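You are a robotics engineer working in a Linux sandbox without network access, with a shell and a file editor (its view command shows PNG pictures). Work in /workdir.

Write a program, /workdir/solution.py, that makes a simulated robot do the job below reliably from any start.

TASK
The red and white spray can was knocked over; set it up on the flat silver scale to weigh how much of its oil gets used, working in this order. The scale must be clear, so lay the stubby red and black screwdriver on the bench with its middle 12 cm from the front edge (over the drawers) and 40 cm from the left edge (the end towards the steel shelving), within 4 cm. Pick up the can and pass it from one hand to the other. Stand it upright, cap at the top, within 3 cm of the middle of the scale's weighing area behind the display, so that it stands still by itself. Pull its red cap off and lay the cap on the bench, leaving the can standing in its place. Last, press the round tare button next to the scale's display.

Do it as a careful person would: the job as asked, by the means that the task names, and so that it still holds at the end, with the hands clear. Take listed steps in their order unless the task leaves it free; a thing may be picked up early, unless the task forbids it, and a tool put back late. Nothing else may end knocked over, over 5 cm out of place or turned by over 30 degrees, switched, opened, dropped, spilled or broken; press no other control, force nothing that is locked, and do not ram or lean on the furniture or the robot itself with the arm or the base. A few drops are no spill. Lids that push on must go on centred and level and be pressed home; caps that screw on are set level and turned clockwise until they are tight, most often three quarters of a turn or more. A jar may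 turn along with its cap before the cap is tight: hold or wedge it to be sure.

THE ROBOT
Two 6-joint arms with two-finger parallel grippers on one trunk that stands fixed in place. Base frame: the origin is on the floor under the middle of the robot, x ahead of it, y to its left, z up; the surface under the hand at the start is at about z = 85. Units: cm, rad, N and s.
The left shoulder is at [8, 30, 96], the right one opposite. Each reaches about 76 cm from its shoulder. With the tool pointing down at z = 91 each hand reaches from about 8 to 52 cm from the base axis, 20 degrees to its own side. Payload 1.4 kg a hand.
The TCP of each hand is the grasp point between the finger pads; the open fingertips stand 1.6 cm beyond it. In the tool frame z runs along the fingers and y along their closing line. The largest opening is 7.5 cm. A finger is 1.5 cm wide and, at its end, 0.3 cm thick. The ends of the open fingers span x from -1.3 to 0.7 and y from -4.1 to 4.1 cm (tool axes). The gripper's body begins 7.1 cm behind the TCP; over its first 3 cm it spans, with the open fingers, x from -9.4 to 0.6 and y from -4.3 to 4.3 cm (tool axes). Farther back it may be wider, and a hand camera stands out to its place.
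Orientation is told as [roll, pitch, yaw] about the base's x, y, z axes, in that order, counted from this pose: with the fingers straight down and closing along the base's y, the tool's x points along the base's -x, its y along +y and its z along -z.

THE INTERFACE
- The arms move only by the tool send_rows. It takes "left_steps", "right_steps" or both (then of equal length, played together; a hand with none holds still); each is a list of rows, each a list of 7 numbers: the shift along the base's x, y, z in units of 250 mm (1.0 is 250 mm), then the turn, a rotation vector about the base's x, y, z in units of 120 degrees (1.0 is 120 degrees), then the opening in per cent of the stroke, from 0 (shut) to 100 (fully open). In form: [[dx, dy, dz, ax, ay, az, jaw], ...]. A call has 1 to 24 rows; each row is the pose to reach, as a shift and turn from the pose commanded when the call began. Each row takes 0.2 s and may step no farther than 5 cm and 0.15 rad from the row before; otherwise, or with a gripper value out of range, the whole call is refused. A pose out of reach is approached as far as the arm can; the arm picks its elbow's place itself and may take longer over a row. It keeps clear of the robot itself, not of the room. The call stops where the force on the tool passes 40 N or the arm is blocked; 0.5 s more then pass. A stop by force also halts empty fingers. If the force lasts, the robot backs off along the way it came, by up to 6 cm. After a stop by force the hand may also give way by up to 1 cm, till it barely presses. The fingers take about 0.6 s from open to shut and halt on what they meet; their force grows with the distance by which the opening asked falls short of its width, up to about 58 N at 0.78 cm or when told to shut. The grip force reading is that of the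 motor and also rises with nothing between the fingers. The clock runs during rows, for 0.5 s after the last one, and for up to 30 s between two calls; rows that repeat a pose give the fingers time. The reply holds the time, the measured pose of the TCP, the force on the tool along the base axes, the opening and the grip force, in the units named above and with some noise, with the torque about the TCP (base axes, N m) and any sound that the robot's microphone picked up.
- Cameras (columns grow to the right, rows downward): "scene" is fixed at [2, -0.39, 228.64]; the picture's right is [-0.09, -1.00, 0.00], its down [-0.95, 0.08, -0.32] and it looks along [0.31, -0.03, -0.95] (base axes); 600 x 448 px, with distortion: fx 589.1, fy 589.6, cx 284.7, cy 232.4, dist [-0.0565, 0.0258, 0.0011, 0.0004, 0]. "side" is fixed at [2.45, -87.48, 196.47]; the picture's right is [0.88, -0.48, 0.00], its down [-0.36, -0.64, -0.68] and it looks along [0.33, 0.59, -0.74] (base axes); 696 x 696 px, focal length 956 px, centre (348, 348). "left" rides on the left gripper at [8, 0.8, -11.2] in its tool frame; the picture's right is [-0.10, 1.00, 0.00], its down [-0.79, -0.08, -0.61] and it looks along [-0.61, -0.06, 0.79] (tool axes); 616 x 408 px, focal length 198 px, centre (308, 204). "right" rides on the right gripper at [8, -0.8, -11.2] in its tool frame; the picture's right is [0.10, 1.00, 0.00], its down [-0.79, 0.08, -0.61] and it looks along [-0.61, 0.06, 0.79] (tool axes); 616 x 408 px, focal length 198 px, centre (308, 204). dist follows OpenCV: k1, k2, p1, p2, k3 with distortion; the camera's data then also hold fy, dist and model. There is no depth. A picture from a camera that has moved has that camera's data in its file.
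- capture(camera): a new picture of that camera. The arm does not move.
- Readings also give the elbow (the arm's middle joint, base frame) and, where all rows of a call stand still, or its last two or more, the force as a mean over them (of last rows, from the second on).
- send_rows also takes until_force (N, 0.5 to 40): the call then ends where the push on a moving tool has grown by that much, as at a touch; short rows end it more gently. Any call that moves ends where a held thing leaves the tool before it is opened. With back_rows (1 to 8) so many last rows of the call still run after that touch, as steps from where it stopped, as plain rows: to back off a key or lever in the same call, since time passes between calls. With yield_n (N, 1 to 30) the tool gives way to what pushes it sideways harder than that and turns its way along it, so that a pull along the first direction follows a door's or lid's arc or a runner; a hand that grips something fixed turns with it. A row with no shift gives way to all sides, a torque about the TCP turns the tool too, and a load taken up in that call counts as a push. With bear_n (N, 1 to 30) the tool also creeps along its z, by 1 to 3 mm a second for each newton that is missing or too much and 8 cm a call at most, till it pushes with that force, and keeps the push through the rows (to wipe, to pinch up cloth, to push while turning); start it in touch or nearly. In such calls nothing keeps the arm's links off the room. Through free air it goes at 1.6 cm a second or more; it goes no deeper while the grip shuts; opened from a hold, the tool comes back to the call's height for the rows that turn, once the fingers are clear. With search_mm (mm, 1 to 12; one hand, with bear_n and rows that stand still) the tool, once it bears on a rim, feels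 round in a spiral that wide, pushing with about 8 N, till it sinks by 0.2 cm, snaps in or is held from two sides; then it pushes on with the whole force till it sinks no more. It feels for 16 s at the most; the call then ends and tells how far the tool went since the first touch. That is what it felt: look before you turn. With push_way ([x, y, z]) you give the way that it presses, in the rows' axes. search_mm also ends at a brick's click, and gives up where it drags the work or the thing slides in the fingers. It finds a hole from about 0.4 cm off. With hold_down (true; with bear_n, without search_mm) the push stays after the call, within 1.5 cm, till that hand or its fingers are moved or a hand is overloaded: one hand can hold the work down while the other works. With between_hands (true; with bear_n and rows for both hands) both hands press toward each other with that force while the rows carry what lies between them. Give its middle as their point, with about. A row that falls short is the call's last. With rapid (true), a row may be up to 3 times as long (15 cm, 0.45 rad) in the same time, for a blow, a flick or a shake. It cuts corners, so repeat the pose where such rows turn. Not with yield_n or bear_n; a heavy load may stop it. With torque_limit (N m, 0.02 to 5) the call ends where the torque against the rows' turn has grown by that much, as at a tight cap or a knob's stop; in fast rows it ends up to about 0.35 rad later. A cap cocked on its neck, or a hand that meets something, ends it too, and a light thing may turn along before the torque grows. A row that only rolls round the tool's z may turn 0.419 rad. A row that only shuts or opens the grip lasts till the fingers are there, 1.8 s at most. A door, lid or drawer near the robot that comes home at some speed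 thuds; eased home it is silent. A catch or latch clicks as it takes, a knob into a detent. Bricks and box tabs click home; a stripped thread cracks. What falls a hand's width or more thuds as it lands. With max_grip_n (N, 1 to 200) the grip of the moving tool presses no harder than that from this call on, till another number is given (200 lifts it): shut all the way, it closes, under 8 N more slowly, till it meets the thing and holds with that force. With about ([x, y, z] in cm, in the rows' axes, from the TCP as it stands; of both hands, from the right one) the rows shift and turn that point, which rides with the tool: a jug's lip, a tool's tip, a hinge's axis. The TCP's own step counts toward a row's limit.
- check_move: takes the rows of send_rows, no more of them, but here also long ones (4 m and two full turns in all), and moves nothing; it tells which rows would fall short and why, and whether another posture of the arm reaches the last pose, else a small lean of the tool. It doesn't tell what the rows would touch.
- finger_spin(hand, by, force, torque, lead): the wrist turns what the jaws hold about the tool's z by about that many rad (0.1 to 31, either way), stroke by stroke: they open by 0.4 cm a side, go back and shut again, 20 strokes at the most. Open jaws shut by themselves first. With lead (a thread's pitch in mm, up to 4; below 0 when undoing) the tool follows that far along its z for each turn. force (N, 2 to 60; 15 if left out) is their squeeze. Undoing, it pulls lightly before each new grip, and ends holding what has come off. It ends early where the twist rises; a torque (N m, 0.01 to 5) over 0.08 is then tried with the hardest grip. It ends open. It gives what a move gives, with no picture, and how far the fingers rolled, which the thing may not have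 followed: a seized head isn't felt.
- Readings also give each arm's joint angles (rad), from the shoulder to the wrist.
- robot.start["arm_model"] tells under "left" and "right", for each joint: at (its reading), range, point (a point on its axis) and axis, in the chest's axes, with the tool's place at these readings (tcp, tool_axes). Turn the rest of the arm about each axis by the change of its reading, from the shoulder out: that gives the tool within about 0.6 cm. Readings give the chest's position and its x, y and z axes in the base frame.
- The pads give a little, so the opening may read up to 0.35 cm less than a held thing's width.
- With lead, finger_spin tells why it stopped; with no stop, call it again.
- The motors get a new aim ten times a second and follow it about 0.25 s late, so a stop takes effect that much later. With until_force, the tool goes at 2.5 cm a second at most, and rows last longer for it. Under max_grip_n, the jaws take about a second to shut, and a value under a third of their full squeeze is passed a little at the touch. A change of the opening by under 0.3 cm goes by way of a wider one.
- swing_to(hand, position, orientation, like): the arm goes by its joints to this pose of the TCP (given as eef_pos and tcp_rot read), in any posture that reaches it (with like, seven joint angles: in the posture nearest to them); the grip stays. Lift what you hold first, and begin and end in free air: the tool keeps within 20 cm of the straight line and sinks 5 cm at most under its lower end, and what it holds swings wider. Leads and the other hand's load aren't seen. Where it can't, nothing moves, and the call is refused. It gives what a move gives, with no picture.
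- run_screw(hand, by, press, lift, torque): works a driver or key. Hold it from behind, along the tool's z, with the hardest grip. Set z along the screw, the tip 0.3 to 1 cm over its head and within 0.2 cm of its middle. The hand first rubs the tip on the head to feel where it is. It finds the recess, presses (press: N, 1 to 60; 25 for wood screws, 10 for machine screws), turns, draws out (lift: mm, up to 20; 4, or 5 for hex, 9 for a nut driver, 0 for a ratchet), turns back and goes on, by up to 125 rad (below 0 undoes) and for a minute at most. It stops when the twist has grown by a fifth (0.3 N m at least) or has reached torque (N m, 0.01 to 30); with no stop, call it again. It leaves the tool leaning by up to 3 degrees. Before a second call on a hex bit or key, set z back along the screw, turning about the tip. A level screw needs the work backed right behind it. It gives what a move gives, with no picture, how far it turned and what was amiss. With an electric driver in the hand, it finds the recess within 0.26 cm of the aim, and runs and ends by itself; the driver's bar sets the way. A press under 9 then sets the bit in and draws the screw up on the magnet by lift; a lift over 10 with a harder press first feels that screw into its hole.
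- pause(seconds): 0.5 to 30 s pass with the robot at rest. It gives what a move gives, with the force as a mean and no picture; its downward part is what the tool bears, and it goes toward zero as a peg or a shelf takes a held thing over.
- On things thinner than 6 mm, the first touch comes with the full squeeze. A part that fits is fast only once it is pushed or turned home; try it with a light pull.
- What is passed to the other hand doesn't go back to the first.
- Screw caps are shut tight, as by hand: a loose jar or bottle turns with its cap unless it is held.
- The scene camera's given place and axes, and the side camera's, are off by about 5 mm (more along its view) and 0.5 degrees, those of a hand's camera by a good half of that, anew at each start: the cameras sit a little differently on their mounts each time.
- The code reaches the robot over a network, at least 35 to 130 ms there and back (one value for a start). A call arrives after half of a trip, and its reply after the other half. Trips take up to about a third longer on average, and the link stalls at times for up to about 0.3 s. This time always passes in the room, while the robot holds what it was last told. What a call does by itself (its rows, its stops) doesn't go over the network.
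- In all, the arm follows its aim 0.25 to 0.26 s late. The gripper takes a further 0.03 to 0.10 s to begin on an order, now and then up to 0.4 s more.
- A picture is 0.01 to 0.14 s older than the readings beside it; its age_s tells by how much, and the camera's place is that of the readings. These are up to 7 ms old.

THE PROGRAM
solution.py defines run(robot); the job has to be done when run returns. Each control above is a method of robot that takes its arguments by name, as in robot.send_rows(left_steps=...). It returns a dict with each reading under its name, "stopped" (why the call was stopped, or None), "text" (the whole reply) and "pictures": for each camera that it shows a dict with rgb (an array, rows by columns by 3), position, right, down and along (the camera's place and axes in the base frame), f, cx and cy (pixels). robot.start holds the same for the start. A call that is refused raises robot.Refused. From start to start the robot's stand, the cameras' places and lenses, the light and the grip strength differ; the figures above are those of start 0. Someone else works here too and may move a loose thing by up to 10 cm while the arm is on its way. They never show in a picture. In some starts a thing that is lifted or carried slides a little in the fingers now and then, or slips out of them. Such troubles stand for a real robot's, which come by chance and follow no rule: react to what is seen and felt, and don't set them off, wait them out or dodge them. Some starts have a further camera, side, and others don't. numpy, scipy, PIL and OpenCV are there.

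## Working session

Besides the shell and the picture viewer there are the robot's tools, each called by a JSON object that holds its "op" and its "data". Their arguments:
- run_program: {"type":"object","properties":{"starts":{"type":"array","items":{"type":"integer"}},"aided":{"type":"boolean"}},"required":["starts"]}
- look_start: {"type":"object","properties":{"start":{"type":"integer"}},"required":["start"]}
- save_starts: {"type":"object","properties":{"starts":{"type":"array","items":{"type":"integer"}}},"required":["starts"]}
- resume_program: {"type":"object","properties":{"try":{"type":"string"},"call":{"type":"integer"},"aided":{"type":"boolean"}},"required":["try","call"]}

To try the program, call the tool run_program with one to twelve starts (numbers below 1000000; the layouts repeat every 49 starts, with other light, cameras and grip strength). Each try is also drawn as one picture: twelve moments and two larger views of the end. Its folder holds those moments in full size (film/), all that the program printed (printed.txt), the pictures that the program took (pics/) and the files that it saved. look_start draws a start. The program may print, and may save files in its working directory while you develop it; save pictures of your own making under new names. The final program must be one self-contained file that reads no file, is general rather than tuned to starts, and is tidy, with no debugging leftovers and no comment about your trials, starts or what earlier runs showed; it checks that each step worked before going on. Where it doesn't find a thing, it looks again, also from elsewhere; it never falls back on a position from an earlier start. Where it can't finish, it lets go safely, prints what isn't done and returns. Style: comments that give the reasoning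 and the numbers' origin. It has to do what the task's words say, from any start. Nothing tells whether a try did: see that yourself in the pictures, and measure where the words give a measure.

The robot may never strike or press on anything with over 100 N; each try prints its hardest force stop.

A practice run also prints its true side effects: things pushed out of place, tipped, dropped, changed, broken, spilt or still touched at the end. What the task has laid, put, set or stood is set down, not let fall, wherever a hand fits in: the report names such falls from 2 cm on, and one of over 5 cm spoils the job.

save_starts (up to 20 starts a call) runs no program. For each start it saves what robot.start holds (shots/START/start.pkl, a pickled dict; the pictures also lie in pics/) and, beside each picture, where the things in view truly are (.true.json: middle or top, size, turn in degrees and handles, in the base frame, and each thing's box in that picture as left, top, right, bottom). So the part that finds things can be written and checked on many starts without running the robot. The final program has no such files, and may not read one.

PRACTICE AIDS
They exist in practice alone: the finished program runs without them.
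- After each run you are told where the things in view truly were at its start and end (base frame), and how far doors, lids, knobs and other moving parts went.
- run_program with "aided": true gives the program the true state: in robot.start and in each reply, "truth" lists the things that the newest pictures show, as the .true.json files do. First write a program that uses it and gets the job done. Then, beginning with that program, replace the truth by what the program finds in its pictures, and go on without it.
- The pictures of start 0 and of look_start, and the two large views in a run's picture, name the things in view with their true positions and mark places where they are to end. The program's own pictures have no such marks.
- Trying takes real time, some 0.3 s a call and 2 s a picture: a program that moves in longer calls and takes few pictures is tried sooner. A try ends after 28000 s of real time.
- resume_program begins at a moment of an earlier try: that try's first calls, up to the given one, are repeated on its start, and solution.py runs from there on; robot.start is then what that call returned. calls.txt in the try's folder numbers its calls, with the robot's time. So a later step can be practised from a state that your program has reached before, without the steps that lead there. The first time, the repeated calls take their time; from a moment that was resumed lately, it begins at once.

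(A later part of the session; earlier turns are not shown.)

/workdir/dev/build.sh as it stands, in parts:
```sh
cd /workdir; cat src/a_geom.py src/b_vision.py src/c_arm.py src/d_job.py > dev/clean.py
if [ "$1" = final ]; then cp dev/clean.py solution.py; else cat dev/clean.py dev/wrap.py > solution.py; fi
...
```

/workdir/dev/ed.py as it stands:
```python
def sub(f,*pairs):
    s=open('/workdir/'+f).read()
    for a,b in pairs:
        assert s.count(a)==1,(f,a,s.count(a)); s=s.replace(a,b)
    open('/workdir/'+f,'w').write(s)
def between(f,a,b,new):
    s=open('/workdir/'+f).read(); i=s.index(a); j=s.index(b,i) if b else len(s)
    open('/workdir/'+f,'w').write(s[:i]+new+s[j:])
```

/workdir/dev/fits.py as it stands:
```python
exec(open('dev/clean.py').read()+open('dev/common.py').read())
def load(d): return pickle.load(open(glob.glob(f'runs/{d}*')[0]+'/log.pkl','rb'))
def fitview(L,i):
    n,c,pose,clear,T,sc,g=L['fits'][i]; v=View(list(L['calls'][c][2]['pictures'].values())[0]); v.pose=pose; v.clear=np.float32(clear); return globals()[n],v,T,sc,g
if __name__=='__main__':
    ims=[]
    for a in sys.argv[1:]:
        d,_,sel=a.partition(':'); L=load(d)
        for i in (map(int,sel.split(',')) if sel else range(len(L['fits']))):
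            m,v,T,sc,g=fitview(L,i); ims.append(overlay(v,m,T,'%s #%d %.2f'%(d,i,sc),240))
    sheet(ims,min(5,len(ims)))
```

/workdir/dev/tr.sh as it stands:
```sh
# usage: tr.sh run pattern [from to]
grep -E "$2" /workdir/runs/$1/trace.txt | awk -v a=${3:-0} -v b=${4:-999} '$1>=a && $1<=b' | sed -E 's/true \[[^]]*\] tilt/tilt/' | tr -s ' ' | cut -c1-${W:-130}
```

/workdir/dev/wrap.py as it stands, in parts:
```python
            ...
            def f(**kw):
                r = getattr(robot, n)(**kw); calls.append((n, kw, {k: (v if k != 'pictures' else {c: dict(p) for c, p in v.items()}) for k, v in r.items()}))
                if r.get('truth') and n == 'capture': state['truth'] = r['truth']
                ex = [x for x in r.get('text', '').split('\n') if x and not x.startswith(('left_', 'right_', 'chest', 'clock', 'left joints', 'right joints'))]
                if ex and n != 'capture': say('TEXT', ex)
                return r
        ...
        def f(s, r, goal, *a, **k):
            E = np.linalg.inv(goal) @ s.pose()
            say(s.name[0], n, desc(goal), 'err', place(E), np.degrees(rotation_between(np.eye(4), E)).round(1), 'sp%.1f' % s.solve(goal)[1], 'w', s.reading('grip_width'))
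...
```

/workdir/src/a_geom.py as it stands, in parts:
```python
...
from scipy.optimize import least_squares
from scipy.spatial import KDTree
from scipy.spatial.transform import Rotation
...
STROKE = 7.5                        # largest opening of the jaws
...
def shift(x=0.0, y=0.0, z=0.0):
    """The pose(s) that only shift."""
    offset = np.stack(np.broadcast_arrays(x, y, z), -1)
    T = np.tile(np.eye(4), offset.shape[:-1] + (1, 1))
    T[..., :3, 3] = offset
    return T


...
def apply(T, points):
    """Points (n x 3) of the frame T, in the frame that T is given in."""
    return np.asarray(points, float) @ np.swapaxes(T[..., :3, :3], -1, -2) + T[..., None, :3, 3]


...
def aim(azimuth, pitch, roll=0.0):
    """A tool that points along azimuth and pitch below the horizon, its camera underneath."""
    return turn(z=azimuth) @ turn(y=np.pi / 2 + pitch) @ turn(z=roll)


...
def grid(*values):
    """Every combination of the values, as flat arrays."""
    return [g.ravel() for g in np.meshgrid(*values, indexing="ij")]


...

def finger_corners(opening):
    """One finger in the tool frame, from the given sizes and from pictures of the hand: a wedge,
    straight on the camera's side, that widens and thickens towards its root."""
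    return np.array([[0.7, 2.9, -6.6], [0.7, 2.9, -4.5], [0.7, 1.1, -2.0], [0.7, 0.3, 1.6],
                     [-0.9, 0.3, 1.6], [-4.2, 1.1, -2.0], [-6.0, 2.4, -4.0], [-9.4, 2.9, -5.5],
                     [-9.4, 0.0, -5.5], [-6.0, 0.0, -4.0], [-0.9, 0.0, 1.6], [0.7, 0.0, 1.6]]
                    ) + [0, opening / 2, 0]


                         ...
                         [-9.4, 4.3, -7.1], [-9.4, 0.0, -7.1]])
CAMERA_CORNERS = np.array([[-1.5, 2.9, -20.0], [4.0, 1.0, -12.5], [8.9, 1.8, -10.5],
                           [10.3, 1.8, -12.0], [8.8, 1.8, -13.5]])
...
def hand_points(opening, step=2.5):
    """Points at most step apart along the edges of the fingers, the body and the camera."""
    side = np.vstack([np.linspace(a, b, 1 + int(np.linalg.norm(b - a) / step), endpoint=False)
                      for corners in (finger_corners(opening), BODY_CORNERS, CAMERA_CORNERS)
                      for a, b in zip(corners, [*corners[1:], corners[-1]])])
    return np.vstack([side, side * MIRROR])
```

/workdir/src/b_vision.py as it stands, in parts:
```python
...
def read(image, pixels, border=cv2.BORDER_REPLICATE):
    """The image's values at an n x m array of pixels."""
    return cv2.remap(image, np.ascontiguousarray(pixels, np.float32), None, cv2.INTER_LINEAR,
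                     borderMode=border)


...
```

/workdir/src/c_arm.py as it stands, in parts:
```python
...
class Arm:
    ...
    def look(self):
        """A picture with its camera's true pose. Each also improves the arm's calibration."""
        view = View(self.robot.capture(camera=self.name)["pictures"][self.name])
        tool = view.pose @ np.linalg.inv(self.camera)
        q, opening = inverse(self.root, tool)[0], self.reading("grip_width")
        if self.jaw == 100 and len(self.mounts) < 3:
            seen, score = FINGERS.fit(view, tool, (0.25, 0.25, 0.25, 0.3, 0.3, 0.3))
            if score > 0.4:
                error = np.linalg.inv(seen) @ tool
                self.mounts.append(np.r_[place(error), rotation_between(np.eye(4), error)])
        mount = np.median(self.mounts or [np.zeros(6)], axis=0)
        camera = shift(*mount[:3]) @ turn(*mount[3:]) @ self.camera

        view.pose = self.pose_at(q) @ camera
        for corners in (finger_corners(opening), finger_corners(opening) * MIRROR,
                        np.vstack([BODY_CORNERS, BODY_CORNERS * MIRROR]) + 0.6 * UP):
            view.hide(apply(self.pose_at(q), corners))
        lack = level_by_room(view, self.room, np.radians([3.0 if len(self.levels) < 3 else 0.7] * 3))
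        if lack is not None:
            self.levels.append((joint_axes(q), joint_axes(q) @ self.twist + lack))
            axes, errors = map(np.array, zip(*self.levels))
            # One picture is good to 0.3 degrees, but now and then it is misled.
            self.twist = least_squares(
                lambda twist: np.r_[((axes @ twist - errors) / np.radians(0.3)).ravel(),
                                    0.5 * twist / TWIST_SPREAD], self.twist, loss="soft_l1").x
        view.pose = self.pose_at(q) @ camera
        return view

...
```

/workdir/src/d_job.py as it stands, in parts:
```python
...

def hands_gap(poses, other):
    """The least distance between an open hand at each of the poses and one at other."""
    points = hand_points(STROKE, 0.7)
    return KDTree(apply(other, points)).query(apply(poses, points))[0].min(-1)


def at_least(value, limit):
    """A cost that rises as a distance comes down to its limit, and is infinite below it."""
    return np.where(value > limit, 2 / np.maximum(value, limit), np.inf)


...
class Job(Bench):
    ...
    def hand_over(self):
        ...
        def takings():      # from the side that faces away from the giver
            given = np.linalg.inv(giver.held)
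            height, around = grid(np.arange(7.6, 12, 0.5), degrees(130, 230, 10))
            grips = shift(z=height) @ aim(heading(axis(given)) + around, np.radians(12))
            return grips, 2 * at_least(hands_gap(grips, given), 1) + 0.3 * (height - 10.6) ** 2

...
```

View /workdir/v/a.png

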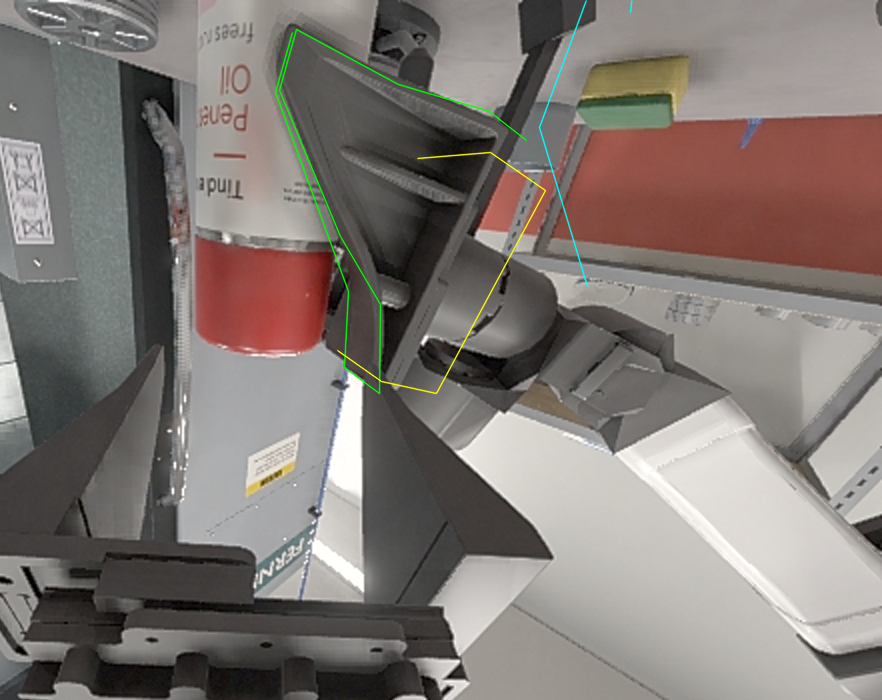

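```bash
cd /workdir; sh dev/tr.sh 011_start1 'FIT|TROUB' 0 22; python - <<'E'
exec(open('/workdir/dev/ed.py').read())
between('src/a_geom.py','def finger_corners',None,'''# -------------------------------------------------------------------------------------- hand

# The hand in the tool frame, from the given sizes and from pictures of it. A finger is a wedge,
# straight on the camera's side, that widens and thickens towards its root.
FINGER_SECTIONS = [(1.6, -0.9, 0.3), (-2.0, -4.2, 1.1), (-4.0, -6.0, 2.4), (-5.5, -9.4, 2.9),
                   (-6.6, -9.4, 2.9)]       # z, x of the slanted edge, thickness
FINGER_EDGE = 0.7                           # x of the straight edge
HAND_BODY = np.array(grid([-9.4, 0.6], [-4.3, 4.3], [-10.1, -6.6])).T
HAND_CAMERA = np.array([(x, y, z) for y in (-1.8, 1.8) for x, z in (
    (8.9, -10.5), (10.3, -12.0), (8.8, -13.5), (4.0, -12.5))])
WRIST = np.array(grid([-7.3, -1.5], [-2.9, 2.9], [-20.0, -10.1])).T


def finger_pieces(opening):
    """Both fingers as convex pieces, each given by its corners."""
    return [np.array([(x, side * (opening / 2 + y), z) for z, slant, thickness in pair
                      for x in (FINGER_EDGE, slant) for y in (0, thickness)])
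            for side in (1, -1) for pair in zip(FINGER_SECTIONS, FINGER_SECTIONS[1:])]


def hand_points(opening):
    """The hand's corners, and enough points between that nothing fits between them."""
    corners = np.unique(np.vstack(finger_pieces(opening) + [HAND_BODY, HAND_CAMERA, WRIST]), axis=0)
    return np.vstack([corners, np.array(grid([-9.4, -4.4, 0.6], [-2.0, 2.0], [-6.6])).T])


def hands_gap(poses):
    """The distance between two open hands, one at each of the poses in the other's frame;
    below 0 where they overlap."""
    pieces = finger_pieces(STROKE) + [HAND_BODY, HAND_CAMERA]
    edges = np.vstack([np.linspace(piece[:4], piece[4:], 7).reshape(-1, 3) for piece in pieces])
    points = np.concatenate([apply(poses, edges), apply(np.linalg.inv(poses), edges)], -2)
    faces = [np.unique(ConvexHull(piece).equations.round(6), axis=0) for piece in pieces]
    return np.min([(points @ f[:, :3].T + f[:, 3]).max(-1).min(-1) for f in faces], axis=0)
''')
sub('src/a_geom.py',('import KDTree','import ConvexHull'))
between('src/d_job.py','def hands_gap','def at_least','')
sub('src/d_job.py',('CAMERA_CORNERS','HAND_CAMERA'),('hands_gap(grips, given)','hands_gap(giver.held @ grips)'))
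between('src/c_arm.py','        for corners in (finger_corners','            view.hide','        for corners in finger_pieces(opening) + [HAND_BODY]:\n')
E
sh dev/build.sh; cat > dev/t7.py <<'E'
exec(open('dev/fits.py').read().split("if __name__")[0]); r=np.radians
print(len(hand_points(7.5)))
def gap(h,p,d,D,H,P,dd=0): return hands_gap(np.linalg.inv(shift(z=h)@aim(0,r(p))@shift(z=-d))@shift(z=H)@aim(r(D),r(P))@shift(z=-dd))
print('runs',gap(7.7,14,.4,110,16,10),gap(7.8,10,.4,98,16,25),gap(7.8,14,.4,123,16,20),'probe',gap(7.7,12,.4,135,15.7,25))
for h,p in((9.7,0),(9.2,2.5),(8.6,5),(8.1,7.5),(7.5,10),(6.4,15)):
    print(h,p,*[gap(h,p,.8,np.array([100,115,130,145]),16,P,.3) for P in(10,20,30)])
print('handover')
for h in(9.5,10.5,11.5): print(h,*[gap(g,-25,0,np.array([120,140,160,180]),h,12) for g in(4.5,5.5)])
E
python dev/t7.py
```

```text
 5 FIT#0 scale 0.64 [62.4 -4. 86.8] az0 p-90 search 
 8 FIT#1 scale 0.54 [62.7 -5.6 87.9] az35 p-90 moved [ 0.32 -1.54 1.14] 
 12 FIT#2 scale 0.52 [63.2 -4.3 87.6] az42 p-90 moved [ 0.81 -0.26 0.77] 
 15 FIT#3 scale 0.64 [62.9 -4.9 86.8] az0 p-90 moved [-0. 0. 0.] 
 15 FIT#4 screwdriver 0.58 [62.7 -0.3 88.5] az-90 p-0 search tilt 0 est-true [-0.08 -0.06 0.13]
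 17 FIT#5 screwdriver 0.64 [63. -0.4 88.2] az-93 p1 moved [ 0.13 -0.05 -0.33] tilt 0 est-true [-0.07 -0.1 -0.23]
 17 TROUBLE there is no way to grip the screwdriver
 21 FIT#6 scale 0.64 [63. -4.9 86.8] az0 p-90 moved [0. 0. 0.] 
 21 FIT#7 screwdriver 0.58 [62.7 -0.3 88.5] az-90 p-0 search tilt 0 est-true [-0.08 -0.06 0.13]
70
runs -0.6529952202389864 -0.5171946278395394 -0.10100489465150075 probe 0.3782274201627328
9.7 0 [-0.35  0.65  0.89  0.91] [-0.03  0.71  0.86  0.85] [0.24 0.91 0.84 0.79]
9.2 2.5 [-0.52  0.72  0.92  0.99] [-0.24  0.78  0.86  0.87] [0.02 0.9  0.92 0.88]
8.6 5 [-0.51  0.71  0.96  1.05] [-0.3   0.83  0.98  0.97] [-0.19  0.93  1.    0.88]
8.1 7.5 [-0.48  0.57  0.96  1.07] [-0.32  0.66  0.91  0.97] [-0.38  0.71  0.99  0.88]
7.5 10 [-0.52  0.38  0.93  1.02] [-0.55  0.52  0.86  1.  ] [-0.52  0.58  0.79  0.88]
6.4 15 [-0.68 -0.19  0.42  0.65] [-0.72 -0.12  0.45  0.59] [-0.36  0.01  0.51  0.61]
handover
9.5 [1.25 1.17 0.87 1.35] [0.62 0.6  0.42 0.67]
10.5 [2.   1.81 1.63 1.93] [1.25 1.17 0.87 1.35]
11.5 [2.69 2.39 2.38 2.75] [2.   1.81 1.63 1.93]
```

```bash
cd /workdir; wc -l src/*; cat src/a_geom.py
```

```text
  222 src/a_geom.py
  470 src/b_vision.py
  245 src/c_arm.py
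  440 src/d_job.py
 1377 total
"""Clear the scale, stand the spray can on it by way of a hand-over, uncap it and tare.

The scene camera says roughly where things are. Each grip is then aimed by the camera of the
hand that makes it, by fitting a model of the thing to its picture: the can leaves only 0.45 cm
a side between the open fingers, less than the arms' readings are off.

Lengths are in cm and angles in rad, unless a name or a comment says degrees. A pose is a 4 x 4
matrix in the base frame; most functions also take a stack of them, to rate many at once.
"""
import copy

import cv2
import numpy as np
from scipy.optimize import least_squares
from scipy.spatial import ConvexHull
from scipy.spatial.transform import Rotation

BENCH_Z = 85.0                      # given with the task
GOAL_FROM_FRONT, GOAL_FROM_LEFT = 12.0, 40.0

# Sizes of the things, measured in pictures. The scale's frame lies in the middle of its top,
# with x pointing away from the display.
SCALE_HALF = np.array([11.0, 8.5])
SCALE_HEIGHT = 1.8
PAN = np.array([1.8, 0.0, 0.0])     # middle of the area behind the display
DISPLAY = np.array([-8.6, 0.0, 0.0])
DISPLAY_HALF = np.array([1.2, 3.0])
TARE = np.array([-8.6, -5.5, 0.25])
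TARE_RADIUS = 0.9
# Round things have z along their axis, from the can's foot, the cap's rim or the handle's butt.
CAN_RADIUS, CAN_LENGTH = 3.3, 17.6
CAP_SEAT, CAP_LENGTH = 13.0, 4.6
NOZZLE_TOP = 16.2
DRIVER_RADIUS, DRIVER_LENGTH, HANDLE_MIDDLE = 1.7, 9.5, 2.3
CLUTTER_HEIGHT = 7.5                # the tape measure, the stamp and the chuck's lever are lower

STROKE = 7.5                        # largest opening of the jaws
UP = np.array([0.0, 0.0, 1.0])


class Trouble(Exception):
    """A step did not work; it may be tried again after a fresh look."""


class NoWay(Trouble):
    """None of the poses that would serve is in reach and clear."""


# ---------------------------------------------------------------------------------- geometry

def unit(v):
    return v / np.maximum(np.linalg.norm(v, axis=-1, keepdims=True), 1e-9)


def shift(x=0.0, y=0.0, z=0.0):
    """The pose(s) that only shift."""
    offset = np.stack(np.broadcast_arrays(x, y, z), -1)
    T = np.tile(np.eye(4), offset.shape[:-1] + (1, 1))
    T[..., :3, 3] = offset
    return T


def turn(x=0.0, y=0.0, z=0.0):
    """The pose(s) that only turn, by this rotation vector."""
    vector = np.stack(np.broadcast_arrays(x, y, z), -1).astype(float)
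    T = np.tile(np.eye(4), vector.shape[:-1] + (1, 1))
    T[..., :3, :3] = Rotation.from_rotvec(vector.reshape(-1, 3)).as_matrix().reshape(
        vector.shape + (3,))
    return T


def place(T):
    return T[..., :3, 3]


def axis(T, i=2):
    return T[..., :3, i]


def moved(T, by):
    """T shifted along the base axes."""
    return shift(*np.moveaxis(np.asarray(by, float), -1, 0)) @ T


def turned(T, by):
    """T turned on the spot about the base axes."""
    out = turn(*np.moveaxis(np.asarray(by, float), -1, 0)) @ T
    out[..., :3, 3] = place(T)
    return out


def apply(T, points):
    """Points (n x 3) of the frame T, in the frame that T is given in."""
    return np.asarray(points, float) @ np.swapaxes(T[..., :3, :3], -1, -2) + T[..., None, :3, 3]


def at(T, point):
    return apply(T, [point])[..., 0, :]


def rotation_between(A, B):
    """The rotation vector about the base axes that turns A into B."""
    return Rotation.from_matrix(B[..., :3, :3] @ np.swapaxes(A[..., :3, :3], -1, -2)).as_rotvec()


def heading(v):
    return np.arctan2(v[..., 1], v[..., 0])


def lean(T):
    """Degrees between a thing's axis and the vertical."""
    return np.degrees(np.arccos(np.clip(T[..., 2, 2], -1, 1)))


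def aim(azimuth, pitch, roll=0.0):
    """A tool that points along azimuth and pitch below the horizon, its camera underneath."""
    return turn(z=azimuth) @ turn(y=np.pi / 2 + pitch) @ turn(z=roll)


def lying(azimuth):
    """A round thing with its axis level along azimuth and its x pointing down."""
    return aim(azimuth, 0.0)


def grid(*values):
    """Every combination of the values, as flat arrays."""
    return [g.ravel() for g in np.meshgrid(*values, indexing="ij")]


def degrees(first, last, step):
    return np.radians(np.arange(first, last + step / 2, step))


def ramp(x, low, high):
    return np.clip((x - low) / (high - low), 0, 1)


# -------------------------------------------------------------------------------- kinematics

# Link sizes and joint ranges as robot.start["arm_model"] gives them. The joints are counted so
# that both arms are alike: swivel, shoulder, elbow, wrist pitch, wrist yaw, roll.
SHOULDER_OUT, SHOULDER_Z = 2.0, 96.0
UPPER_ARM, FOREARM, ELBOW_BEND, WRIST_LINK = 26.39, 25.22, 0.240, 7.41
WRIST_TO_TCP = np.array([4.4, 0.0, 16.63])
JOINT_LOW = np.array([-2.58, -1.53, 0.03, -1.535, -1.535, -2.06])
JOINT_HIGH = np.array([2.58, 2.06, 3.05, 1.535, 1.535, 2.06])
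COMMAND_LOW, COMMAND_HIGH = JOINT_LOW + [0.02, 0.02, 0.38, 0.02, 0.02, 0.02], JOINT_HIGH - 0.02


def forward(root, q):
    """Tool pose(s) of the arm whose swivel axis stands at root."""
    swivel, shoulder, elbow, pitch, yaw, roll = np.moveaxis(q, -1, 0)
    return (shift(*root, SHOULDER_Z) @ turn(z=swivel) @ shift(x=SHOULDER_OUT)
            @ turn(y=shoulder) @ shift(z=UPPER_ARM) @ turn(y=elbow - ELBOW_BEND) @ shift(z=FOREARM)
            @ turn(y=pitch + ELBOW_BEND) @ shift(z=WRIST_LINK) @ turn(x=yaw) @ turn(z=roll)
            @ shift(*WRIST_TO_TCP))


def inverse(root, T):
    """Joint angles for tool pose(s), and the cm to spare (below 0: out of reach)."""
    wrist = at(T, -WRIST_TO_TCP) - [*root, SHOULDER_Z]
    swivel = heading(wrist)
    local = turn(z=-swivel) @ T
    slope = np.arctan2(local[..., 0, 2], local[..., 2, 2]) % (2 * np.pi)
    yaw = -np.arcsin(np.clip(local[..., 1, 2], -1, 1))
    roll = np.arctan2(local[..., 1, 0], local[..., 1, 1])
    out = np.hypot(wrist[..., 0], wrist[..., 1]) - SHOULDER_OUT - WRIST_LINK * np.sin(slope)
    up = wrist[..., 2] - WRIST_LINK * np.cos(slope)
    span = np.hypot(out, up)
    bend = np.arccos(np.clip(
        (span ** 2 - UPPER_ARM ** 2 - FOREARM ** 2) / (2 * UPPER_ARM * FOREARM), -1, 1))
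    shoulder = np.arctan2(out, up) - np.arctan2(
        FOREARM * np.sin(bend), UPPER_ARM + FOREARM * np.cos(bend))
    elbow = bend + ELBOW_BEND
    q = np.stack([swivel, shoulder, elbow, slope - shoulder - elbow, yaw, roll], -1)
    # A joint's last rad counts as 10 cm, about the lever that a wrist joint has.
    spare = np.minimum(10 * np.minimum(q - JOINT_LOW, JOINT_HIGH - q).min(-1),
                       UPPER_ARM + FOREARM - span)
    return q, spare


def joint_axes(q):
    """Columns: the four directions that the joints turn about (three of them are parallel)."""
    link = turn(z=q[..., 0]) @ turn(y=q[..., 1:4].sum(-1))
    return np.stack([np.broadcast_to(UP, axis(link).shape), axis(link, 1), axis(link, 0),
                     axis(link @ turn(x=q[..., 4]))], -1)


# -------------------------------------------------------------------------------------- hand

# The hand in the tool frame, from the given sizes and from pictures of it. A finger is a wedge,
# straight on the camera's side, that widens and thickens towards its root.
FINGER_SECTIONS = [(1.6, -0.9, 0.3), (-2.0, -4.2, 1.1), (-4.0, -6.0, 2.4), (-5.5, -9.4, 2.9),
                   (-6.6, -9.4, 2.9)]       # z, x of the slanted edge, thickness
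FINGER_EDGE = 0.7                           # x of the straight edge
HAND_BODY = np.array(grid([-9.4, 0.6], [-4.3, 4.3], [-10.1, -6.6])).T
HAND_CAMERA = np.array([(x, y, z) for y in (-1.8, 1.8) for x, z in (
    (8.9, -10.5), (10.3, -12.0), (8.8, -13.5), (4.0, -12.5))])
WRIST = np.array(grid([-7.3, -1.5], [-2.9, 2.9], [-20.0, -10.1])).T


def finger_pieces(opening):
    """Both fingers as convex pieces, each given by its corners."""
    return [np.array([(x, side * (opening / 2 + y), z) for z, slant, thickness in pair
                      for x in (FINGER_EDGE, slant) for y in (0, thickness)])
            for side in (1, -1) for pair in zip(FINGER_SECTIONS, FINGER_SECTIONS[1:])]


def hand_points(opening):
    """The hand's corners, and enough points between that nothing fits between them."""
    corners = np.unique(np.vstack(finger_pieces(opening) + [HAND_BODY, HAND_CAMERA, WRIST]), axis=0)
    return np.vstack([corners, np.array(grid([-9.4, -4.4, 0.6], [-2.0, 2.0], [-6.6])).T])


def hands_gap(poses):
    """The distance between two open hands, one at each of the poses in the other's frame;
    below 0 where they overlap."""
    pieces = finger_pieces(STROKE) + [HAND_BODY, HAND_CAMERA]
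    edges = np.vstack([np.linspace(piece[:4], piece[4:], 7).reshape(-1, 3) for piece in pieces])
    points = np.concatenate([apply(poses, edges), apply(np.linalg.inv(poses), edges)], -2)
    faces = [np.unique(ConvexHull(piece).equations.round(6), axis=0) for piece in pieces]
    return np.min([(points @ f[:, :3].T + f[:, 3]).max(-1).min(-1) for f in faces], axis=0)
```

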